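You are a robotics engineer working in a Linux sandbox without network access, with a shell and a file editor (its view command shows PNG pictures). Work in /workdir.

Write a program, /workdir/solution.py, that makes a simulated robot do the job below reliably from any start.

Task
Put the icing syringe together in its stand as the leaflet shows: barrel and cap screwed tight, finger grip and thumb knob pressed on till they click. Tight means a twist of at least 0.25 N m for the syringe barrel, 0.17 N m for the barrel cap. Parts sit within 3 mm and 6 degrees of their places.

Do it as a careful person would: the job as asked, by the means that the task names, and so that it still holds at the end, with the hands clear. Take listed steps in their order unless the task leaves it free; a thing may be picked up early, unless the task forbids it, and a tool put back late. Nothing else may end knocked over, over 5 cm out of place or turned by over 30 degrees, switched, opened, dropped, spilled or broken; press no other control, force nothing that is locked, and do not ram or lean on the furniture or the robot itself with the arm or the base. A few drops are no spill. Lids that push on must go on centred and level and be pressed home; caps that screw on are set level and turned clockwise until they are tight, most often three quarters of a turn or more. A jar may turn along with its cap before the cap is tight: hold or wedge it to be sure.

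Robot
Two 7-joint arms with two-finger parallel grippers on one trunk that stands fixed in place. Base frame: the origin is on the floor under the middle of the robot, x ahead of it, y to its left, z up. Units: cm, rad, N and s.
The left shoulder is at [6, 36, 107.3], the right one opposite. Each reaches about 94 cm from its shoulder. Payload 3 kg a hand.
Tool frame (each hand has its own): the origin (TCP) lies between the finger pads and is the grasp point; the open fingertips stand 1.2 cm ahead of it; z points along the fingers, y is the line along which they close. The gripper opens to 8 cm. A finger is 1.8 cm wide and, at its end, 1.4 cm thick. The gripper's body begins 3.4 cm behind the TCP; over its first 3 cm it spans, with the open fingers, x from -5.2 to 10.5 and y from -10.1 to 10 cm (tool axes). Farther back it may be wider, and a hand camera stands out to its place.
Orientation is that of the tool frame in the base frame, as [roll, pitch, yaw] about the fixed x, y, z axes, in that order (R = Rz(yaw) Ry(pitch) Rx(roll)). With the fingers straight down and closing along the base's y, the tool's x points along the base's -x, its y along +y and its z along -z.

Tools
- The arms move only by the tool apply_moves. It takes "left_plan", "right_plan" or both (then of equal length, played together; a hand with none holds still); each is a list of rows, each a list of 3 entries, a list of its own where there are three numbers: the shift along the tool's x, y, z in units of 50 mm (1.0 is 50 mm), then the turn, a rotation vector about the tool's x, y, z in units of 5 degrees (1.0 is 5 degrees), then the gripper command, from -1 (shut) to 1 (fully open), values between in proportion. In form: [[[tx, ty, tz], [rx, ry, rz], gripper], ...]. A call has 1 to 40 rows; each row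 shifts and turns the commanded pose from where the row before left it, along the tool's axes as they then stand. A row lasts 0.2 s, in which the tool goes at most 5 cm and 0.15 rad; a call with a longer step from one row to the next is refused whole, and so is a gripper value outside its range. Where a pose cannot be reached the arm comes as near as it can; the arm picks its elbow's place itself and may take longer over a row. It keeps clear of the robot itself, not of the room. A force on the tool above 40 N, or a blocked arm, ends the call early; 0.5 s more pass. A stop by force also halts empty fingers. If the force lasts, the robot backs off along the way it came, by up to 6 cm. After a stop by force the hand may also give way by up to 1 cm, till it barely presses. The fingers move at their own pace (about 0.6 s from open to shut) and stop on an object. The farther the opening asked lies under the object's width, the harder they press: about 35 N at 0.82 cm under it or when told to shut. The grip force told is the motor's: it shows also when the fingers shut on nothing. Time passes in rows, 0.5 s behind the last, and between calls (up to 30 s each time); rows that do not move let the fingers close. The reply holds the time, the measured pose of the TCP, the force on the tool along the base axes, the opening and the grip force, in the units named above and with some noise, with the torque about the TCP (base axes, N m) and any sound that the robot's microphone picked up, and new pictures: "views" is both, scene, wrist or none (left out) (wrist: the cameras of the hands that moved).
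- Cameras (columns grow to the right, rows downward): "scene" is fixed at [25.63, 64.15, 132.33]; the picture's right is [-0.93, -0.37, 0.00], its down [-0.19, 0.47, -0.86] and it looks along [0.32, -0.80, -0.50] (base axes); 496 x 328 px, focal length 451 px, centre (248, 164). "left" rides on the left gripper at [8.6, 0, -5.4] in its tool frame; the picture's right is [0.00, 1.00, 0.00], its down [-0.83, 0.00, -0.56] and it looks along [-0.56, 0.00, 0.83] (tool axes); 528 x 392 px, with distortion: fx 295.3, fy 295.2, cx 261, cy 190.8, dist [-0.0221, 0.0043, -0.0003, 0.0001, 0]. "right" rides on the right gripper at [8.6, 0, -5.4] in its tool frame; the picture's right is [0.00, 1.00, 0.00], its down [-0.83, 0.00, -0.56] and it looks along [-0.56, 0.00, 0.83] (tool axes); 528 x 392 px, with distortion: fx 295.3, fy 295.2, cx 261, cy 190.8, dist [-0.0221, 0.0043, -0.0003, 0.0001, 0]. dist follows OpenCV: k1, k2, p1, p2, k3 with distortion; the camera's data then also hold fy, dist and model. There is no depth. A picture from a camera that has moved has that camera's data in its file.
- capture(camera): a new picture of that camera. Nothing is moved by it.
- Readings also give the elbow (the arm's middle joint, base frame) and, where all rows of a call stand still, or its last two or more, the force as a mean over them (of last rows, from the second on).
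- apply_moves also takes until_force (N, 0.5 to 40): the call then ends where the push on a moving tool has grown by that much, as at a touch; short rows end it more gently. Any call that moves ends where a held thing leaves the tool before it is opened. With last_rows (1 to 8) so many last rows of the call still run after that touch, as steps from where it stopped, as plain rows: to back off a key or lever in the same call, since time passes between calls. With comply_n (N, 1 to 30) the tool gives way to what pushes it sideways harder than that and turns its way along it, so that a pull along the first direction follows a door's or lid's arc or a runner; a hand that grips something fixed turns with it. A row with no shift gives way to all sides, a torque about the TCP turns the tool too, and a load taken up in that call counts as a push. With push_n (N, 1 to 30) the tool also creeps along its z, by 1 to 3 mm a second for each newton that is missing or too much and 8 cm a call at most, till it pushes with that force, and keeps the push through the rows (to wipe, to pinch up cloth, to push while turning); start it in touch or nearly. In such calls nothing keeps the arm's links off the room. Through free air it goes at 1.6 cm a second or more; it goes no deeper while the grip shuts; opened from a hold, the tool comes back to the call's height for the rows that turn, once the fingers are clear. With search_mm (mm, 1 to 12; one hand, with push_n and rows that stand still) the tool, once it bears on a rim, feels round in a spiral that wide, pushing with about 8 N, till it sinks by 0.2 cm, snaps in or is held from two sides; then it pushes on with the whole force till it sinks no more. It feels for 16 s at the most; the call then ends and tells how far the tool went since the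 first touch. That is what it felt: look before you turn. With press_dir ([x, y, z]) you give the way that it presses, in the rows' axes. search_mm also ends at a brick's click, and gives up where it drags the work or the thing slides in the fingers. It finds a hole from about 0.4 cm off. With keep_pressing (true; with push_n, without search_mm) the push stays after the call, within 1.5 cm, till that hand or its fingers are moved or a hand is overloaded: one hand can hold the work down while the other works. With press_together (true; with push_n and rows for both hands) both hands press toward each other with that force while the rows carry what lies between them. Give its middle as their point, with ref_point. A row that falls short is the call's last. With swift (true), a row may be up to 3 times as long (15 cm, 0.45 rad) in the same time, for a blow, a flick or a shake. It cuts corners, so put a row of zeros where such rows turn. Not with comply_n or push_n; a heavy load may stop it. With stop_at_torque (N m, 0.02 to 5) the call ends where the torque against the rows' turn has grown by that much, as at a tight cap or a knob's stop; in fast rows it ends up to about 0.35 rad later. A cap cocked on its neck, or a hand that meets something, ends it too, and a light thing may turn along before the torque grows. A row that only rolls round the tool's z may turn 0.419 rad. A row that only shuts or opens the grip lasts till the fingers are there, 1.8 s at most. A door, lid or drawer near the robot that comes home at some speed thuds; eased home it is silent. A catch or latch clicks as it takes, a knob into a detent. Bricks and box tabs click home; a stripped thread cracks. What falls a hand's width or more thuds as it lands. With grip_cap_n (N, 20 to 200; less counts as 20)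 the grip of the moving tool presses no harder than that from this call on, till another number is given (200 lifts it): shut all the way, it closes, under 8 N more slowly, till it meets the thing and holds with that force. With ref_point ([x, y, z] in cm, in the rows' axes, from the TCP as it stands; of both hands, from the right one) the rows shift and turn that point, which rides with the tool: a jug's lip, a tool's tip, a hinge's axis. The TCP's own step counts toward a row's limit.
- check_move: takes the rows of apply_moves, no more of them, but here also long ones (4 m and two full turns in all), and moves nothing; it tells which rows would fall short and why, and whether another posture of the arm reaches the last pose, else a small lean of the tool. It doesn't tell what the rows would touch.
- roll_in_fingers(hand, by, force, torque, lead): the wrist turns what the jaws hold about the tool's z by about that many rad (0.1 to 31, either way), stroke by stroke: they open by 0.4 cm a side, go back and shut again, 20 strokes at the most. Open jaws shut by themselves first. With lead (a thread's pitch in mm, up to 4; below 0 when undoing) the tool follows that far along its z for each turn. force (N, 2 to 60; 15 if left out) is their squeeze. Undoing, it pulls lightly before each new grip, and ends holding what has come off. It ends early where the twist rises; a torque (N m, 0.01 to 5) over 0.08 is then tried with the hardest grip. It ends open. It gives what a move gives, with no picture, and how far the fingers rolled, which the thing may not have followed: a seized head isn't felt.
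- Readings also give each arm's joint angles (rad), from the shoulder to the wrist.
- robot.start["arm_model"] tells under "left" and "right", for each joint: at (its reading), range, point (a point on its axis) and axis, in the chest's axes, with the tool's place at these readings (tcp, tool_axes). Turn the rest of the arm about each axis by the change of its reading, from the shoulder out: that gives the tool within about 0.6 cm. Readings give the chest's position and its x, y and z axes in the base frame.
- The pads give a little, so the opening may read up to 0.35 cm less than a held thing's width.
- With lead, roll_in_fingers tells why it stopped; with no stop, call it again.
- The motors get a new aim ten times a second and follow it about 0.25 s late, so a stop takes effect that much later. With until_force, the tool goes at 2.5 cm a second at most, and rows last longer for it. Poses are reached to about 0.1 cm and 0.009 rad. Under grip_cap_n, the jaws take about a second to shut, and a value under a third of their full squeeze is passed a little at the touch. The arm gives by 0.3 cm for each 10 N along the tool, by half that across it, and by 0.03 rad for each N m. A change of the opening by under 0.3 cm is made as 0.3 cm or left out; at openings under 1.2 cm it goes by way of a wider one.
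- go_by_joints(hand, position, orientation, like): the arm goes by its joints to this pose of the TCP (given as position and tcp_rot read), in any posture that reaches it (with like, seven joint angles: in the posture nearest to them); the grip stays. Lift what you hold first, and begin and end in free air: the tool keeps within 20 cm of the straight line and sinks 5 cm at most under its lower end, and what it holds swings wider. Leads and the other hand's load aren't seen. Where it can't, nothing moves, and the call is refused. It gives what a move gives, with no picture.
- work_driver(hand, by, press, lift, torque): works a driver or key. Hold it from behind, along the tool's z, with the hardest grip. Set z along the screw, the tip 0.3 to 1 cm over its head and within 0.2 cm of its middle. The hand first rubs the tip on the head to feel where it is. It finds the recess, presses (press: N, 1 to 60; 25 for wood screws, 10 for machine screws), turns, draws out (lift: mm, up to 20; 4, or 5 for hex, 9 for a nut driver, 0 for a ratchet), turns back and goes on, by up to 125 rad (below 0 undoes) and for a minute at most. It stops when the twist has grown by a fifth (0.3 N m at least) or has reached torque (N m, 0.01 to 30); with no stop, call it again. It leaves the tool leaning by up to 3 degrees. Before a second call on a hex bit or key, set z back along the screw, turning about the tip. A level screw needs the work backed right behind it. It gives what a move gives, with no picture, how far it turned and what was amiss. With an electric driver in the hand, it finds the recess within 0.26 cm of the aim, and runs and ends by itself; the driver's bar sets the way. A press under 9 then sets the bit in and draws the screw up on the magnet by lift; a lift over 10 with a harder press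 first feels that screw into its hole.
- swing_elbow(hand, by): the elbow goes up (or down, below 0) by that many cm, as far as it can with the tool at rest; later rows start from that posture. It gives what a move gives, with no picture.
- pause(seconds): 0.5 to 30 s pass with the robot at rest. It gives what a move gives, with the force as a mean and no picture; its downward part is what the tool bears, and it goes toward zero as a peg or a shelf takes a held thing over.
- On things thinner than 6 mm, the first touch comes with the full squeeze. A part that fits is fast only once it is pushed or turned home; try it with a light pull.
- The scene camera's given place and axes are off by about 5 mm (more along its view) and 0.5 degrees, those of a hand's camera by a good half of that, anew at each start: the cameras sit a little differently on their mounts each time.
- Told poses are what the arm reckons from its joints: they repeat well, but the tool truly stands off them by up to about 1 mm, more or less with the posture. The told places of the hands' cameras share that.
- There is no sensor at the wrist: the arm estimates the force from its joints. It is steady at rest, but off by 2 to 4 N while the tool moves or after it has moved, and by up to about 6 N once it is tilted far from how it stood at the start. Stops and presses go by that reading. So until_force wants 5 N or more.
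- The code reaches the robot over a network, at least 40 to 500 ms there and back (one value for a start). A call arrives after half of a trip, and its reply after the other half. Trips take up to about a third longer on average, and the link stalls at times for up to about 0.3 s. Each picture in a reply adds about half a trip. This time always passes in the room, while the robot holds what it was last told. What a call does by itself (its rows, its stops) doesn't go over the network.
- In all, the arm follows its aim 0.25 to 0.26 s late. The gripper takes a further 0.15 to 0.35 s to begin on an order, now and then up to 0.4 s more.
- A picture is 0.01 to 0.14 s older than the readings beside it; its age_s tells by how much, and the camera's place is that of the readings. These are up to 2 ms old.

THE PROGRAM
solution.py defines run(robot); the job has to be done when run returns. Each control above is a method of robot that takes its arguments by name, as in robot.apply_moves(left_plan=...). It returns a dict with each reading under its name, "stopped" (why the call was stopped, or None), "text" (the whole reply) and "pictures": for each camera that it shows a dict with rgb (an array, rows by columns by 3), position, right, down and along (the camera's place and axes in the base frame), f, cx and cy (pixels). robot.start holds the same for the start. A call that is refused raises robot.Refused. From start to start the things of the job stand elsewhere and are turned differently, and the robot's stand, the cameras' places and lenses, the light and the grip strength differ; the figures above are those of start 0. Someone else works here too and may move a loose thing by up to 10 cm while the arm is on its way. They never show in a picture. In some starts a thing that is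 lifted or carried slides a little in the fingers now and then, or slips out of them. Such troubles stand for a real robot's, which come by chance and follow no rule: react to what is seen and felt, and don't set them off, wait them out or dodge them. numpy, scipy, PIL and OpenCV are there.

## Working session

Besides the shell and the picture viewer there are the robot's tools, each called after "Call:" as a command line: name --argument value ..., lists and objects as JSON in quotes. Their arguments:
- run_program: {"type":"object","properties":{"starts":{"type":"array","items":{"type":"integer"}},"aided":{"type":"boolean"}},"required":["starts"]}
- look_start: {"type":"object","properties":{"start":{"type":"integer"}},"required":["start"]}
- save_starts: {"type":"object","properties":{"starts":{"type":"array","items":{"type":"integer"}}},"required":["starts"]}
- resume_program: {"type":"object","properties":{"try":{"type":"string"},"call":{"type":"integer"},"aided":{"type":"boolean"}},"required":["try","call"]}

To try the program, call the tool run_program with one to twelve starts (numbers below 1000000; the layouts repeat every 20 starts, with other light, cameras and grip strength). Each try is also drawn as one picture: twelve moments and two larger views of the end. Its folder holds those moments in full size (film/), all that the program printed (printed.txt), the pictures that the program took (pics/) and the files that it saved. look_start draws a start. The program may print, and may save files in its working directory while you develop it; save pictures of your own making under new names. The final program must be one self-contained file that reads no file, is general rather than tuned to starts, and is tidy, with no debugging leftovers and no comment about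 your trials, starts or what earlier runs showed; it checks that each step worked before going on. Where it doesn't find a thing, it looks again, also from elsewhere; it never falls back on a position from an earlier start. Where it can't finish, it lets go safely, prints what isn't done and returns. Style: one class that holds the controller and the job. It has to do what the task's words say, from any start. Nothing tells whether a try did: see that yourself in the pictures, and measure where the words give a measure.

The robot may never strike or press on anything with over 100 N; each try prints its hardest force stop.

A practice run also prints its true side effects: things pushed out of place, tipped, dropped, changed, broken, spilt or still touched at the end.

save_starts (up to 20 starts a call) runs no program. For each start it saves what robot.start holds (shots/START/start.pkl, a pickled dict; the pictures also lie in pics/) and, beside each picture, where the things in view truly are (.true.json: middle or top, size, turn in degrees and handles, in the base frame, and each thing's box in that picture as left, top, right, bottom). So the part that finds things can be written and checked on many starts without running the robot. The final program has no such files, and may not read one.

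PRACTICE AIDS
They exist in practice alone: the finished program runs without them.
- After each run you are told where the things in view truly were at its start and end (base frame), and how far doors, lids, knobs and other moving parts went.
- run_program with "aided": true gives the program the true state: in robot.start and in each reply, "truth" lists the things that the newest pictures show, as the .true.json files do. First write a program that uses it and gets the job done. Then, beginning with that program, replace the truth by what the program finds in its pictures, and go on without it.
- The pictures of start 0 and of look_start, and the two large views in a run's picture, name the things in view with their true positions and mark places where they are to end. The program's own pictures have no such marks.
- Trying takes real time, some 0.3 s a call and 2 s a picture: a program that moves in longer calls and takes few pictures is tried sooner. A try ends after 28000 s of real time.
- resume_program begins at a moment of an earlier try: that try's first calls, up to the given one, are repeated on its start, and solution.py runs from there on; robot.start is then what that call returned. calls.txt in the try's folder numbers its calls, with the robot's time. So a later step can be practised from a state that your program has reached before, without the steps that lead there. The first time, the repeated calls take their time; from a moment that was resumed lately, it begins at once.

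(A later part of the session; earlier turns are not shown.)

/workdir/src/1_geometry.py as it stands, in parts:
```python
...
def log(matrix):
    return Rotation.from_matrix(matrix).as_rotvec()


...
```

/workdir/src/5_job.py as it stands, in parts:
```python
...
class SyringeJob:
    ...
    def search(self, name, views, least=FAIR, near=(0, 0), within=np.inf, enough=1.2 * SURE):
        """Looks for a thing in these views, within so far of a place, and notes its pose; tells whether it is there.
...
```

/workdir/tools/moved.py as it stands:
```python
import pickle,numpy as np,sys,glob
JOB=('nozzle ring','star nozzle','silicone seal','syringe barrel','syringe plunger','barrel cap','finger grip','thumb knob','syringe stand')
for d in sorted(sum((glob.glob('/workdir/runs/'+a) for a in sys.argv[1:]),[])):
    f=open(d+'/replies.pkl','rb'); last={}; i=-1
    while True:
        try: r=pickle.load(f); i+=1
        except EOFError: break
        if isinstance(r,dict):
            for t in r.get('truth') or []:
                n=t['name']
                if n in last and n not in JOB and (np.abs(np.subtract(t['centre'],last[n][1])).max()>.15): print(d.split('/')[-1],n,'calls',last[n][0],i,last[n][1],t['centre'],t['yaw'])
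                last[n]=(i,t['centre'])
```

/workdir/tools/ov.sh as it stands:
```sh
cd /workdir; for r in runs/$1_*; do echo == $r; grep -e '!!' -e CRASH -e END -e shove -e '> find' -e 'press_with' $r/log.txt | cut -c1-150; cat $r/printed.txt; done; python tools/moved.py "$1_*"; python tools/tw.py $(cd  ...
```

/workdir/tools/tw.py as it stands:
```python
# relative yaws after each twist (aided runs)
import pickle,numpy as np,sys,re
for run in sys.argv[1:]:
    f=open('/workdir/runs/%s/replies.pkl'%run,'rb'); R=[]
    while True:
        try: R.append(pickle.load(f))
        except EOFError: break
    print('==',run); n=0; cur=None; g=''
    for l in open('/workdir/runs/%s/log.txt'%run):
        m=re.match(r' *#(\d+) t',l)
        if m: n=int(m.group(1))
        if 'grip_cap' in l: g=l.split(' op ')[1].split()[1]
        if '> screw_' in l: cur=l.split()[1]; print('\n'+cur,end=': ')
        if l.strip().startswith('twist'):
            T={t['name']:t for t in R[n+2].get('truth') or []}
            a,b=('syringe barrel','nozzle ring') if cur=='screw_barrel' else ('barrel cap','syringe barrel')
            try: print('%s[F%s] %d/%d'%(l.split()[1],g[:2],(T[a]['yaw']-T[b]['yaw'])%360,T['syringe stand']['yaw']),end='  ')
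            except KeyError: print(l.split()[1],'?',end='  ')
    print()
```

```bash
cd /workdir && sh tools/ov.sh 033; grep -n "passed its limit" runs/033_*/log.txt | cut -c1-200
```

```text
== runs/033_start60
  !! insert RuntimeError('the plunger did not go in')
  !! insert RuntimeError('the plunger did not go in')
END t743 cpu60 pics 72
== runs/033_start62
  !! reach_for RuntimeError('the fingers met something on their way to the ring')
> press_with_tips seal t199 cpu42 #143 left
END t664 cpu59 pics 76
== runs/033_start63
> press_with_tips seal t190 cpu34 #131 left
!! assemble RuntimeError('the seal sits too high')
> press_with_tips seal t224 cpu37 #159 left
END t665 cpu55 pics 78
== runs/033_start64
> press_with_tips seal t193 cpu42 #128 left
END t694 cpu67 pics 76
== runs/033_start65
  > find barrel t248 cpu57 #165 right
  !! send RuntimeError('the cap slipped out of the fingers')
 > find cap t456 cpu68 #308 right
 !! screw_cap RuntimeError('the cap does not get tight')
 !! screw_cap RuntimeError('the cap does not get tight')
END t892 cpu79 pics 93
== runs/033_start75
  !! close_on RuntimeError('the fingers did not close on the part')
  shove right [-0.95, 12.89, 0.0] drags False op 0 cost 3.3 (0.2s)
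  !! send RuntimeError('the knob slipped out of the fingers')
 > find knob t826 cpu83 #462 left
END t887 cpu86 pics 84
== 033_start60
screw_barrel: 0.0 93/-88  0.06 204/-88  -0.05 313/-88  0.07 120/-88  0.04 98/-88  0.28 85/-88  0.69 79/-92  0.3 79/-93  
screw_cap: 0.02 251/-93  0.0 358/-93  0.04 104/-93  0.08 246/-93  0.14 246/-93  0.6 246/-96  0.44 247/-100  
== 033_start62
screw_barrel: -0.05 153/-91  0.04 260/-91  -0.01 6/-91  -0.06 175/-91  -0.02 153/-91  0.55 136/-91  0.56 134/-96  
screw_cap: 0.03 96/-96  0.01 212/-96  0.02 325/-96  0.21 85/-96  0.23 85/-96  0.49 84/-99  0.44 85/-99  
== 033_start63
screw_barrel: -0.02 319/-109  0.05 51/-109  0.0 143/-109  0.03 331/-109  0.23 310/-109  0.41 304/-109  0.5 300/-110  
screw_cap: 0.03 106/-110  0.01 199/-110  0.05 291/-110  0.16 100/-110  0.35 100/-110  0.42 100/-112  
== 033_start64
screw_barrel: 0.0 295/-90  0.06 42/-90  0.04 149/-90  0.05 329/-90  0.0 305/-90  0.53 290/-91  0.39 287/-92  
screw_cap: 0.02 44/-92  0.02 150/-92  -0.03 258/-92  0.14 49/-92  0.13 49/-92  0.22 49/-92  0.39 48/-93  0.45 49/-98  
== 033_start65
screw_barrel: -0.08 212/-90  -0.02 321/-90  0.15 70/-90  0.02 255/-90  0.04 233/-90  0.32 219/-90  0.52 218/-91  0.4 217/-91  
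screw_cap: -0.01 256/-91  0.02 2/-91  0.0 107/-91  0.1 302/-91  0.16 302/-91  0.13 302/-91  0.18 301/-91  0.14 302/-91  0.18 302/-91  
screw_cap: 0.14 302/-91  0.1 302/-91  0.23 302/-91  0.17 302/-91  0.12 302/-91  0.16 302/-91  
screw_cap: 0.2 302/-91  0.1 302/-91  0.45 302/-96  0.49 302/-99  
== 033_start75
screw_barrel: 0.16 348/-90  0.13 97/-90  0.1 205/-90  -0.01 15/-90  -0.06 353/-90  0.24 338/-90  0.53 336/-90  0.27 335/-90  0.33 335/-90  
screw_cap: -0.01 107/-90  -0.06 214/-90  0.05 321/-90  0.1 100/-90  0.16 100/-90  0.22 100/-91  0.28 100/-94  0.54 100/-100  
runs/033_start62/log.txt:106:  #135 t191 {'until_force': 24} [55.12, 11.67, 82.92] F [-0.4, 0.5, 0.5] op 3.81 12.7 stopped in row 11 (left hand): the force on the tool passed its limit at 40 N (the re
runs/033_start63/log.txt:89:  #123 t182 {'until_force': 24} [42.0, 1.64, 82.91] F [-1.1, 0.7, 1.1] op 3.91 16.3 stopped in row 12 (left hand): the force on the tool passed its limit at 40 N (the readi
```

```bash
cd /workdir && awk '/> mount plunger/{f=1} /> mount cap/{f=0} f' runs/033_start60/log.txt | grep -v picture | cut -c1-200; echo ======; awk '/> mount ring/{f=1} /> insert ring/{f=0} f' runs/033_start62/log.txt | grep -v picture | cut -c1-200; echo ======; grep -B8 -A8 "did not close" runs/033_start75/log.txt | grep -v picture | cut -c1-200
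```

```text
> mount plunger t391 cpu51 #241 right
 > pick plunger t391 cpu51 #241 right
  plan right kind 0 slant 0 op 2.2 cost 0.6 rest None (0.2s)
  track True plunger at [78.33, -25.67, 81.34] tilt 0.8 yaw -105.9 m 0.62 sh 1.00 | true [78.5, -25.6, 80.7] t0 y-179 (0.0s)
  #250 t402 {'until_force': 7} [78.36, -25.64, 86.27] F [1.9, 1.1, -0.8] op 2.23 0.1  
  #251 t403 {'grip_cap_n': 25} [78.36, -25.63, 86.29] F [1.9, 1.0, -0.7] op 0.9 22.7  
 > insert plunger t405 cpu52 #252 right
  hold change [0.0, 0.0, 0.0] [0.0, 0.0, -0.0] m0 0.35 max 0.37 plunger at [62.74, -2.66, 100.11] tilt 0.1 yaw -108.8 m 1.00 sh 0.00 | true [62.9, -2.6, 99.5] t1 y179
  track True stand at [62.64, -2.65, 82.61] tilt 0.2 yaw 85.9 m 0.58 sh 0.96 | true [62.7, -2.6, 77.2] t0 y-93 (0.1s)
  #260 t419 {'until_force': 6} [62.64, -2.6, 94.97] F [0.9, 0.0, -0.6] op 0.92 20.6 stopped in row 23 (right hand): touch 
  height_over_seat 0.59 
  #261 t436 {'push_n': 10, 'search_mm': 3} [62.92, -2.51, 94.77] F [0.4, 0.6, 6.6] op 0.92 20.9  
  height_over_seat 0.39 
  #262 t438 {'until_force': 6} [62.93, -2.54, 94.75] F [1.2, 0.3, 0.9] op 0.92 20.5 stopped in row 3 (right hand): touch 
  height_over_seat 0.37 
  !! insert RuntimeError('the plunger did not go in')
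> draw_back t438 cpu52 #262 right
> mount plunger t439 cpu52 #263 right
 > insert plunger t439 cpu52 #263 right
  hold change [0.0, 0.0, 0.0] [0.0, 0.0, -0.0] m0 0.30 max 0.34 plunger at [62.59, -2.54, 100.06] tilt 0.2 yaw -108.4 m 1.00 sh 0.00 | true [62.6, -2.6, 99.7] t2 y-174
  track True stand at [62.63, -2.67, 82.67] tilt 0.3 yaw 86.4 m 0.59 sh 0.96 | true [62.7, -2.6, 77.2] t0 y-93 (0.1s)
  #272 t454 {'until_force': 6} [62.67, -2.63, 94.98] F [1.2, 0.0, 0.7] op 0.92 21.0 stopped in row 23 (right hand): touch 
  height_over_seat 0.6 
  #273 t472 {'push_n': 10, 'search_mm': 3} [62.63, -2.91, 94.78] F [1.2, 2.9, 5.5] op 0.92 20.8  
  height_over_seat 0.4 
  #274 t473 {'until_force': 6} [62.58, -2.86, 94.78] F [1.5, 2.0, -1.4] op 0.92 20.7 stopped in row 3 (right hand): touch 
  height_over_seat 0.4 
  !! insert RuntimeError('the plunger did not go in')
> draw_back t473 cpu53 #274 right
> mount plunger t474 cpu53 #275 right
 > insert plunger t474 cpu53 #275 right
  hold change [0.0, 0.0, 0.0] [0.0, 0.0, -0.0] m0 0.38 max 0.43 plunger at [62.66, -2.7, 100.12] tilt 0.2 yaw -122.8 m 1.00 sh 0.00 | true [62.8, -2.6, 99.8] t0 y171
  track True stand at [62.62, -2.69, 82.7] tilt 0.4 yaw 87.6 m 0.57 sh 0.96 | true [62.7, -2.6, 77.2] t0 y-93 (0.1s)
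  #283 t489 {'until_force': 6} [62.64, -2.59, 94.76] F [0.2, 0.2, -1.0] op 0.92 20.5 stopped in row 24 (right hand): touch 
  height_over_seat 0.38 
  #284 t506 {'push_n': 10, 'search_mm': 3} [62.86, -2.52, 94.66] F [-1.7, 0.3, 7.8] op 0.93 21.0  
  height_over_seat 0.28 
  #285 t507 {'until_force': 6} [62.95, -2.55, 94.64] F [0.6, 0.3, 0.3] op 0.93 20.7 stopped in row 2 (right hand): touch 
  height_over_seat 0.26 
> confirm plunger t510 cpu54 #287 right
 track True stand at [62.64, -2.69, 85.3] tilt 0.4 yaw 87.3 m 0.62 sh 1.00 | true [62.7, -2.6, 77.2] t0 y-93 (0.1s)
 is_home True [-0.12, -0.0, 0.22] plunger at [62.56, -2.69, 89.64] tilt 0.4 yaw -119.2 m 0.63 sh 0.62 | true [62.7, -2.6, 89.4] t0 y172
 is_home True [-0.12, -0.0, 0.22] plunger at [62.56, -2.69, 89.64] tilt 0.4 yaw -119.2 m 0.63 sh 0.62 | true [62.7, -2.6, 89.4] t0 y172
mounted plunger ([62.7, -2.6, 89.4], 0, [82.7, 96.2])
======
> mount ring t68 cpu35 #48 left
 > pick ring t68 cpu35 #48 left
  plan left kind 0 slant 0 op 6.2 cost 0.6 rest None (0.2s)
  track True ring at [47.46, -0.59, 75.07] tilt 0.0 yaw 52.5 m 0.70 sh 1.00 | true [47.5, -0.6, 75.1] t0 y-7 (0.1s)
  #56 t94 {'until_force': 7} [47.45, -0.63, 77.3] F [0.5, -0.4, 1.4] op 6.19 0.1 stopped in row 7 (left hand): touch 
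  !! reach_for RuntimeError('the fingers met something on their way to the ring')
> draw_back t94 cpu35 #56 left
> mount ring t97 cpu35 #57 left
 > pick ring t97 cpu35 #57 left
  plan left kind 0 slant 0 op 6.2 cost 0.5 rest None (0.1s)
  search True ring at [44.5, 2.96, 75.07] tilt 0.0 yaw 49.9 m 0.74 sh 1.00 | true [44.5, 3.0, 75.1] t0 y-10 (1.0s)
  track False ring at [44.5, 2.96, 75.07] tilt 0.0 yaw 49.9 m 0.74 sh 1.00 | true [44.5, 3.0, 75.1] t0 y-10 (1.1s)
  plan left kind 0 slant 0 op 6.2 cost 0.3 rest None (0.1s)
  track True ring at [44.5, 2.96, 75.08] tilt 0.0 yaw 50.0 m 0.75 sh 1.00 | true [44.5, 3.0, 75.1] t0 y-10 (0.1s)
  #71 t113 {'until_force': 7} [44.49, 2.94, 76.45] F [-0.1, 0.2, 1.3] op 6.19 0.1  
  #72 t114 {'grip_cap_n': 30} [44.5, 2.94, 76.46] F [-0.1, 0.2, 1.3] op 4.96 30.0  
======
> mount nozzle t153 cpu45 #76 right
 > pick nozzle t153 cpu45 #76 right
  plan right kind 0 slant 0 op 3.3 cost 0.5 rest None (0.3s)
  track True nozzle at [37.75, 18.56, 76.84] tilt 0.0 yaw -2.2 m 0.64 sh 1.00 | true [37.8, 18.7, 76.8] t0 y-64 (0.0s)
  #85 t167 {'until_force': 7} [37.76, 18.52, 80.07] F [-1.5, 0.2, 1.7] op 3.24 0.1  
  #86 t169 {'grip_cap_n': 25} [37.77, 18.53, 80.03] F [-1.5, -0.2, 0.9] op 0.0 29.7  
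  !! close_on RuntimeError('the fingers did not close on the part')
> draw_back t171 cpu45 #87 right
> mount nozzle t173 cpu45 #88 right
 > pick nozzle t173 cpu45 #88 right
  plan right kind 0 slant 0 op 3.3 cost 0.7 rest None (0.2s)
  search True nozzle at [40.06, 7.54, 75.77] tilt 61.8 yaw -12.2 m 0.68 sh 1.00 | true [40.0, 7.5, 75.7] t63 y-9 (2.7s)
  track False nozzle at [40.06, 7.54, 75.77] tilt 61.8 yaw -15.5 m 0.68 sh 1.00 | true [40.0, 7.5, 75.7] t63 y-9 (2.7s)
```

```bash
cd /workdir && awk '/> tighten_cap/{f=1} /> mount grip/{f=0} f' runs/033_start65/log.txt | grep -v picture | cut -c1-170; echo =====;  awk '/> mount seal/{f=1} /> mount barrel/{f=0} f' runs/033_start63/log.txt | grep -v picture | cut -c1-200
```

```text
 > tighten_cap t562 cpu72 #376 right
  track True stand at [64.01, -8.13, 85.34] tilt 0.3 yaw 87.7 m 0.57 sh 1.00 | true [64.0, -8.0, 77.2] t0 y-91 (0.2s)
  #386 t574 {'until_force': 7} [64.15, -8.36, 90.61] F [3.0, -1.0, -2.0] op 6.2 0.1  
  #388 t576 {'grip_cap_n': 32} [64.11, -8.32, 90.65] F [1.6, -0.9, -2.2] op 4.92 29.7  
  #389 t578 {'push_n': 11} [64.16, -8.32, 90.65] F [-2.6, -2.6, 11.3] op 4.9 29.7  
  #390 t579 {'push_n': 11} [64.17, -8.45, 90.52] F [1.2, -2.8, 6.8] op 4.83 26.8  
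  twist 0.13 {'barrel': np.float64(952.2696556016463), 'cap': np.float64(968.044420816153)}
  #396 t586 {'grip_cap_n': 32} [64.17, -8.33, 90.74] F [1.7, -2.0, -3.2] op 4.92 30.2  
  #397 t588 {'push_n': 11} [64.19, -8.33, 90.74] F [-1.7, -3.7, 10.6] op 4.9 30.1  
  #398 t589 {'push_n': 11} [64.18, -8.35, 90.57] F [-1.1, -3.5, 8.7] op 4.85 26.8  
  twist 0.18 {'barrel': np.float64(952.2696556016463), 'cap': np.float64(968.044420816153)}
  #404 t597 {'grip_cap_n': 32} [64.14, -8.35, 90.66] F [0.9, -1.8, -3.4] op 4.92 29.9  
  #405 t598 {'push_n': 11} [64.18, -8.34, 90.66] F [-2.9, -3.4, 9.9] op 4.92 30.3  
  #406 t599 {'push_n': 11} [64.18, -8.5, 90.46] F [0.2, -3.4, 8.4] op 4.83 26.4  
  twist 0.14 {'barrel': np.float64(952.2696556016463), 'cap': np.float64(968.044420816153)}
  #412 t607 {'grip_cap_n': 32} [64.17, -8.35, 90.62] F [2.8, -1.9, -2.0] op 4.9 29.7  
  #413 t608 {'push_n': 11} [64.21, -8.34, 90.62] F [-1.3, -3.6, 11.4] op 4.9 29.4  
  #414 t609 {'push_n': 11} [64.17, -8.4, 90.46] F [1.0, -2.9, 7.6] op 4.83 26.3  
  twist 0.18 {'barrel': np.float64(952.2696556016463), 'cap': np.float64(968.044420816153)}
  track True stand at [63.97, -8.12, 85.28] tilt 0.2 yaw 87.7 m 0.56 sh 1.00 | true [64.0, -8.0, 77.2] t0 y-91 (0.2s)
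 !! screw_cap RuntimeError('the cap does not get tight')
> draw_back t620 cpu73 #424 right
> screw_cap t622 cpu73 #425 right
 > reach_over cap t622 cpu73 #425 right
  track True stand at [64.0, -8.13, 85.27] tilt 0.2 yaw 88.0 m 0.57 sh 1.00 | true [64.0, -8.0, 77.2] t0 y-91 (0.2s)
  #434 t632 {'until_force': 7} [63.99, -8.06, 93.8] F [0.9, -1.1, -0.6] op 3.23 0.0  
 #437 t636 {'grip_cap_n': 200} [63.98, -8.07, 93.32] F [1.2, -0.8, -0.1] op 1.82 38.6  
 #438 t638 {'push_n': 7} [64.01, -8.06, 93.32] F [-0.4, -2.0, 7.4] op 1.82 37.7  
 #439 t642 {'push_n': 7} [64.06, -8.08, 93.09] F [0.2, -3.4, 9.5] op 1.88 38.1  
 twist 0.14 {'barrel': np.float64(952.2696556016463), 'cap': 540}
 #447 t651 {'grip_cap_n': 200} [63.93, -8.04, 93.06] F [1.0, -0.3, -0.9] op 1.88 37.9  
 #448 t653 {'push_n': 7} [64.0, -8.06, 93.05] F [0.6, -0.7, 6.3] op 1.88 38.2  
 #449 t655 {'push_n': 7} [64.05, -8.0, 93.09] F [0.5, -4.4, 5.8] op 1.85 37.9  
 twist 0.1 {'barrel': np.float64(952.2696556016463), 'cap': np.float64(800.6160231259446)}
 > tighten_cap t660 cpu73 #453 right
  track True stand at [64.07, -8.18, 85.25] tilt 0.2 yaw 88.3 m 0.60 sh 1.00 | true [64.0, -8.0, 77.2] t0 y-91 (0.2s)
  #465 t673 {'until_force': 7} [64.08, -8.42, 90.67] F [0.8, -0.4, -4.0] op 6.25 0.1  
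  #467 t676 {'grip_cap_n': 32} [64.08, -8.43, 90.69] F [1.9, -0.7, -4.2] op 4.92 30.1  
  #468 t677 {'push_n': 11} [64.09, -8.43, 90.68] F [-2.4, -1.8, 10.7] op 4.92 30.5  
  #469 t678 {'push_n': 11} [64.03, -8.4, 90.55] F [0.1, -0.6, 6.5] op 4.85 27.8  
  twist 0.23 {'barrel': np.float64(952.2696556016463), 'cap': np.float64(932.4884296859932)}
  #475 t686 {'grip_cap_n': 32} [64.11, -8.44, 90.68] F [0.8, -0.7, -1.5] op 4.92 29.9  
  #476 t688 {'push_n': 11} [64.12, -8.43, 90.67] F [-1.6, -1.3, 9.5] op 4.92 30.0  
  #477 t689 {'push_n': 11} [64.07, -8.46, 90.57] F [-0.3, -1.6, 7.1] op 4.85 27.0  
  twist 0.17 {'barrel': np.float64(952.2696556016463), 'cap': np.float64(932.4884296859932)}
  #483 t696 {'grip_cap_n': 32} [64.05, -8.41, 90.69] F [1.6, -0.1, -3.8] op 4.92 29.5  
  #484 t698 {'push_n': 11} [64.07, -8.42, 90.68] F [-2.4, -1.4, 11.1] op 4.92 30.0  
  #485 t699 {'push_n': 11} [64.06, -8.44, 90.51] F [-2.3, -2.9, 6.7] op 4.85 26.2  
  twist 0.12 {'barrel': np.float64(952.2696556016463), 'cap': np.float64(932.4884296859932)}
  #492 t707 {'grip_cap_n': 32} [64.1, -8.37, 90.68] F [1.2, -0.8, -3.4] op 4.92 30.3  
  #493 t709 {'push_n': 11} [64.12, -8.39, 90.67] F [-3.3, -2.0, 11.5] op 4.92 29.8  
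  #494 t710 {'push_n': 11} [64.04, -8.42, 90.5] F [-3.9, -3.5, 9.3] op 4.85 27.4  
  twist 0.16 {'barrel': np.float64(952.2696556016463), 'cap': np.float64(932.4884296859932)}
  track True stand at [64.04, -8.15, 85.32] tilt 0.2 yaw 88.9 m 0.60 sh 1.00 | true [64.0, -8.0, 77.2] t0 y-91 (0.2s)
 !! screw_cap RuntimeError('the cap does not get tight')
> draw_back t723 cpu74 #504 right
> screw_cap t724 cpu74 #505 right
 > reach_over cap t724 cpu74 #505 right
  track True stand at [64.03, -8.14, 85.31] tilt 0.2 yaw 87.6 m 0.58 sh 1.00 | true [64.0, -8.0, 77.2] t0 y-91 (0.1s)
  #513 t733 {'until_force': 7} [64.1, -8.08, 93.75] F [0.3, -0.5, 0.4] op 3.2 0.0  
 #516 t738 {'grip_cap_n': 200} [64.14, -8.02, 93.3] F [1.9, 0.0, 0.2] op 1.85 37.8  
 #517 t739 {'push_n': 7} [64.15, -8.02, 93.3] F [1.2, 0.4, 4.8] op 1.85 37.8  
 #518 t743 {'push_n': 7} [64.18, -8.1, 93.12] F [0.3, -4.9, 7.3] op 1.88 38.3  
 twist 0.2 {'barrel': np.float64(952.2696556016463), 'cap': 540}
 #524 t751 {'grip_cap_n': 200} [64.07, -8.11, 93.03] F [1.0, -1.1, 0.1] op 1.9 37.7  
 #525 t752 {'push_n': 7} [64.12, -8.03, 93.03] F [-0.8, -2.1, 7.0] op 1.9 38.2  
 #526 t755 {'push_n': 7} [64.16, -8.07, 93.09] F [1.3, -3.9, 7.7] op 1.85 37.9  
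 twist 0.1 {'barrel': np.float64(952.2696556016463), 'cap': np.float64(802.2203049523109)}
 > tighten_cap t760 cpu75 #530 right
  track True stand at [64.05, -8.14, 85.28] tilt 0.2 yaw 88.5 m 0.62 sh 1.00 | true [64.0, -8.0, 77.2] t0 y-91 (0.2s)
  #541 t773 {'until_force': 7} [64.02, -7.89, 90.61] F [0.9, -0.6, 2.2] op 6.15 0.1  
  #543 t775 {'grip_cap_n': 32} [63.99, -7.88, 90.69] F [1.5, -1.9, -0.4] op 4.85 30.7  
  #544 t777 {'push_n': 11} [64.0, -7.86, 90.69] F [-1.5, -4.0, 11.5] op 4.85 30.2  
  #545 t778 {'push_n': 11} [63.99, -7.69, 90.67] F [-1.8, -0.8, 9.7] op 4.85 30.3  
  twist 0.45 {'barrel': np.float64(952.2696556016463), 'cap': np.float64(931.9154718908624)}
  #551 t785 {'grip_cap_n': 32} [64.01, -7.88, 90.61] F [2.8, 0.0, 1.1] op 4.88 30.2  
  #552 t787 {'push_n': 11} [64.03, -7.87, 90.61] F [0.6, -1.5, 10.5] op 4.88 30.2  
  #553 t788 {'push_n': 11} [64.03, -7.68, 90.57] F [2.3, -1.6, 11.0] op 4.83 28.7  
  twist 0.49 {'barrel': np.float64(952.2696556016463), 'cap': np.float64(931.9154718908624)}
> confirm cap t793 cpu75 #557 right
 track True stand at [64.02, -7.91, 85.24] tilt 0.2 yaw 81.9 m 0.54 sh 1.00 | true [64.0, -7.8, 77.2] t0 y-99 (0.1s)
 is_home True [-0.01, -0.01, 0.09] cap at [64.01, -7.9, 91.17] tilt 0.6 yaw -101.3 m 0.49 sh 0.80 | true [64.0, -7.8, 91.1] t0 y-7
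mounted cap ([64.0, -7.8, 91.1], 0, [89.7, 92.5])
=====
> mount seal t153 cpu32 #103 right
 > pick seal t153 cpu32 #103 right
  plan left kind 0 slant 0 op 5.2 cost 3.3 rest None (0.1s)
  track True seal at [54.58, 21.48, 78.38] tilt 0.0 yaw -1.4 m 0.69 sh 1.00 | true [54.6, 21.5, 78.4] t0 y-81 (0.1s)
  #113 t168 {'until_force': 7} [54.59, 21.53, 79.35] F [-0.8, 0.2, -1.2] op 5.15 0.0  
  #114 t170 {'grip_cap_n': 20} [54.58, 21.52, 79.35] F [-0.7, 0.0, -1.1] op 3.84 10.8  
 > insert seal t171 cpu33 #115 left
  hold change [0.0, 0.0, 0.0] [0.0, 0.0, 0.0] m0 0.54 max 0.54 seal at [41.98, 1.84, 85.46] tilt 0.3 yaw -3.5 m 1.00 sh 0.00 | true [42.0, 1.9, 85.5] t1 y-83
  track True stand at [41.94, 1.71, 78.31] tilt 0.2 yaw 71.4 m 0.54 sh 0.95 | true [42.0, 1.7, 77.2] t0 y-109 (0.1s)
  #123 t182 {'until_force': 24} [42.0, 1.64, 82.91] F [-1.1, 0.7, 1.1] op 3.91 16.3 stopped in row 12 (left hand): the force on the tool passed its limit at 40 N (the readings are from after the stop)
  height_over_seat 1.34 
  height_over_seat 1.34 
> confirm seal t184 cpu33 #125 left
 track True stand at [41.94, 1.72, 78.29] tilt 0.2 yaw 71.6 m 0.54 sh 1.00 | true [42.0, 1.7, 77.2] t0 y-109 (0.1s)
 is_home True [0.06, -0.02, 1.82] seal at [42.0, 1.71, 82.42] tilt 23.8 yaw 74.2 m 0.64 sh 0.89 | true [42.0, 1.7, 82.4] t23 y-85
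 is_home False [0.06, -0.02, 1.82] seal at [42.0, 1.71, 82.42] tilt 23.8 yaw 74.2 m 0.64 sh 0.89 | true [42.0, 1.7, 82.4] t23 y-85
> press_with_tips seal t190 cpu34 #131 left
 track True stand at [41.96, 1.7, 78.28] tilt 0.2 yaw 71.6 m 0.54 sh 1.00 | true [42.0, 1.7, 77.2] t0 y-109 (0.1s)
 #143 t204 {'until_force': 8} [41.94, 1.62, 84.35] F [0.1, 0.7, -0.1] op 2.25 0.0 stopped in row 5 (left hand): touch 
 #144 t206 {'until_force': 28} [41.97, 1.63, 84.23] F [0.3, -1.0, 2.8] op 2.25 0.3 stopped in row 8 (left hand): touch 
 #145 t209 {'until_force': 34} [42.0, 1.61, 84.24] F [1.2, -0.9, 2.1] op 2.25 0.4 stopped in row 10 (left hand): touch 
> confirm seal t210 cpu35 #146 left
 track True stand at [41.93, 1.71, 78.25] tilt 0.2 yaw 71.4 m 0.54 sh 1.00 | true [42.0, 1.7, 77.2] t0 y-109 (0.1s)
 is_home True [-0.02, -0.05, 1.65] seal at [41.9, 1.66, 82.25] tilt 25.5 yaw 76.3 m 0.69 sh 0.83 | true [41.9, 1.7, 82.4] t25 y-85
 is_home False [-0.02, -0.05, 1.65] seal at [41.9, 1.66, 82.25] tilt 25.5 yaw 76.3 m 0.69 sh 0.83 | true [41.9, 1.7, 82.4] t25 y-85
!! assemble RuntimeError('the seal sits too high')
> draw_back t216 cpu36 #152 left
> confirm seal t220 cpu36 #153 left
 track True stand at [41.95, 1.73, 78.23] tilt 0.3 yaw 71.4 m 0.56 sh 1.00 | true [42.0, 1.7, 77.2] t0 y-109 (0.1s)
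 is_home True [-0.02, -0.04, 1.66] seal at [41.92, 1.7, 82.26] tilt 25.3 yaw 73.5 m 0.70 sh 0.83 | true [41.9, 1.7, 82.4] t25 y-85
 is_home False [-0.02, -0.04, 1.66] seal at [41.92, 1.7, 82.26] tilt 25.3 yaw 73.5 m 0.70 sh 0.83 | true [41.9, 1.7, 82.4] t25 y-85
> press_with_tips seal t224 cpu37 #159 left
 track True stand at [41.92, 1.73, 78.28] tilt 0.3 yaw 71.4 m 0.55 sh 1.00 | true [42.0, 1.7, 77.2] t0 y-109 (0.1s)
 #169 t235 {'until_force': 8} [41.95, 1.72, 84.59] F [0.4, -0.7, 0.5] op 2.25 0.0 stopped in row 4 (left hand): touch 
 #170 t238 {'until_force': 28} [41.95, 1.68, 83.29] F [1.1, -0.8, 0.8] op 2.25 0.0 stopped in row 12 (left hand): touch 
 #171 t241 {'until_force': 34} [41.91, 1.71, 82.89] F [-0.1, 0.2, 1.3] op 2.25 0.2 stopped in row 11 (left hand): touch 
> confirm seal t243 cpu37 #172 left
 track True stand at [41.93, 1.7, 78.3] tilt 0.2 yaw 71.5 m 0.58 sh 1.00 | true [42.0, 1.7, 77.2] t0 y-109 (0.1s)
 is_home True [-0.01, -0.03, 0.76] seal at [41.91, 1.68, 81.36] tilt 2.7 yaw 64.8 m 0.74 sh 0.67 | true [42.0, 1.7, 81.4] t0 y-83
 is_home True [-0.01, -0.03, 0.76] seal at [41.91, 1.68, 81.36] tilt 2.7 yaw 64.8 m 0.74 sh 0.67 | true [42.0, 1.7, 81.4] t0 y-83
mounted seal ([42.0, 1.7, 81.4], 0, [81.1, 81.7])
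```

```bash
cd /workdir && python - <<'E'
import glob,re
for d in sorted(glob.glob('runs/02[4-9]_*')+glob.glob('runs/03*')):
    try: L=open(d+'/log.txt').read().split('\n')
    except: continue
    o=[];on=False
    for l in L:
        if '> mount seal' in l: on=True
        if '> mount barrel' in l: break
        if not on: continue
        if 'DROP' in l or 'slipped' in l: o.append('D')
        m=re.search(r"until_force': 24\} \[.*?, .*?, (.*?)\].*op (\S+) (\S+)(.*)",l)
        if m: o.append('ins z%s op%s g%s%s'%(m[1],m[2],m[3],' HARD' if 'limit' in m[4] else ''))
        m=re.search(r"is_home (\w+) \[.*?, .*?, (.*?)\] seal.*tilt (\S+)",l)
        if m and float(m[2])>-1 and (not o or o[-1]!='h%s/t%s'%(m[2],m[3])): o.append('h%s/t%s'%(m[2],m[3]))
        if 'press_with' in l and '>' in l: o.append('PRESS')
    print(d[5:],' '.join(o))
E
```

```text
024_start109 ins z82.93 op3.79 g12.4 h1.87/t5.6 PRESS h0.79/t3.0
024_start114 ins z82.99 op3.8 g7.8 h-0.07/t1.8
024_start15 ins z82.93 op3.88 g12.5 h0.07/t2.6
024_start28 ins z82.95 op3.86 g14.8 h1.28/t0.7
024_start33 ins z82.93 op3.78 g12.2 h1.37/t0.3
024_start37 ins z82.96 op3.88 g19.7 h1.34/t1.3
025_start114 ins z82.9 op3.8 g7.9 h1.29/t3.1
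025_start21 ins z82.86 op3.86 g12.8 h1.26/t7.3
025_start23 ins z82.92 op3.77 g12.5 h1.34/t0.5
025_start24 ins z82.92 op3.81 g10.2 h0.14/t3.6
025_start31 ins z82.92 op3.82 g11.8 h1.22/t4.7
025_start35 ins z82.89 op3.8 g9.1 h1.84/t3.6 PRESS h0.73/t2.6
026_start25 ins z82.9 op3.81 g8.6 h1.23/t0.7
026_start30 
026_start36 ins z82.88 op3.78 g12.1 h1.27/t5.4
026_start38 D
026_start39 ins z82.93 op3.88 g10.9 h1.71/t18.2 PRESS h1.04/t2.0
026_start52 ins z82.95 op3.78 g9.2 h0.04/t2.9
027_start30 
027_start38 
027_start41 D D
027_start43 
028_start30 D D
028_start38 ins z82.9 op3.8 g6.8 h1.37/t1.9
028_start41 D D
028_start43 
030_start30 D D ins z82.94 op3.82 g9.5 h1.62/t13.7 PRESS h0.77/t2.7
030_start41 D D ins z82.93 op3.79 g12.6 h1.69/t13.5 PRESS h0.82/t2.8
030_start43 D D ins z83.02 op3.81 g7.2 h1.69/t24.7 PRESS h2.0/t15.0 h1.99/t13.4 PRESS h0.67/t5.6
030_start44 D D ins z82.89 op3.82 g7.7 h1.6/t21.5 PRESS h0.08/t2.6
031_start45 ins z82.99 op3.89 g14.3 h0.01/t2.0
031_start46 D D h2.1/t1.9 ins z82.92 op3.89 g14.8 h1.61/t8.1 PRESS h0.65/t3.7
031_start47 D D ins z82.9 op3.86 g12.6 h0.51/t14.4
031_start49 D D ins z82.94 op3.78 g12.6 h0.11/t3.9
032_start46 D D h1.66/t23.3 h1.78/t23.5 PRESS h0.19/t5.0
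032_start47 D D ins z82.9 op3.81 g11.9 HARD h1.56/t2.4 PRESS h0.8/t3.4
032_start50 D D h1.93/t5.7 h2.09/t5.1 PRESS h0.82/t1.1
032_start55 D D ins z82.93 op3.81 g6.8 HARD h1.81/t12.9 PRESS h0.83/t2.4
033_start60 ins z82.9 op3.83 g13.2 h1.24/t0.6
033_start62 ins z82.92 op3.81 g12.7 HARD h1.83/t22.6 PRESS h1.14/t1.6
033_start63 ins z82.91 op3.91 g16.3 HARD h1.82/t23.8 PRESS h1.65/t25.5 h1.66/t25.3 PRESS h0.76/t2.7
033_start64 ins z82.94 op3.89 g11.9 h1.38/t10.0 PRESS h0.79/t2.6
033_start65 ins z82.9 op3.83 g11.1 h-0.01/t3.5
033_start75 ins z82.87 op3.82 g7.7 h1.33/t1.7
```

```bash
cd /workdir && grep -e "search.*plunger" -e "search.*stand" runs/033_start60/log.txt | cut -c1-160 | head; python - <<'E'
import glob,re
# z errors of tracked parts that stand upright
for d in sorted(glob.glob('/workdir/runs/02[4-9]_*')+glob.glob('/workdir/runs/03*')):
    try: L=open(d+'/log.txt').read().split('\n')
    except: continue
    for l in L:
        m=re.search(r"track True (\w+) at \[(.*?)\] tilt (\S+) .* m (\S+) sh.*true \[(.*?)\] t(\d+)",l)
        if m and m[1]!='stand':
            a=eval(m[2]);b=eval(m[5]); e=[round(x-y,2) for x,y in zip(a,b)]
            if max(map(abs,e))>0.27: print(d[14:],m[1],e,m[3],m[6],m[4])
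E
```

```text
 search True stand at [62.55, -2.79, 77.31] tilt 0.0 yaw 94.8 m 0.41 sh 1.00 | true [62.7, -2.8, 77.2] t0 y-88 (1.4s)
 search True plunger at [78.67, -25.53, 80.84] tilt 2.8 yaw -105.9 m 0.65 sh 0.50 | true [78.5, -25.6, 80.7] t0 y-179 (4.7s)
025_start21 nozzle [-0.02, -0.02, -0.3] 64.4 63 0.49
030_start30 nozzle [0.02, 0.04, -0.43] 63.4 63 0.57
030_start43 seal [-7.83, -10.33, -7.11] 0.0 1 0.73
030_start43 plunger [0.06, 0.02, 0.29] 99.5 96 0.85
030_start44 nozzle [0.0, -0.08, -0.4] 64.3 63 0.55
031_start49 nozzle [0.11, -0.03, -0.3] 64.0 63 0.58
032_start46 barrel [-0.12, 0.04, -0.63] 94.4 90 0.65
033_start60 plunger [-0.17, -0.07, 0.64] 0.8 0 0.62
033_start64 barrel [-0.03, 0.03, -0.3] 0.7 0 0.52
```

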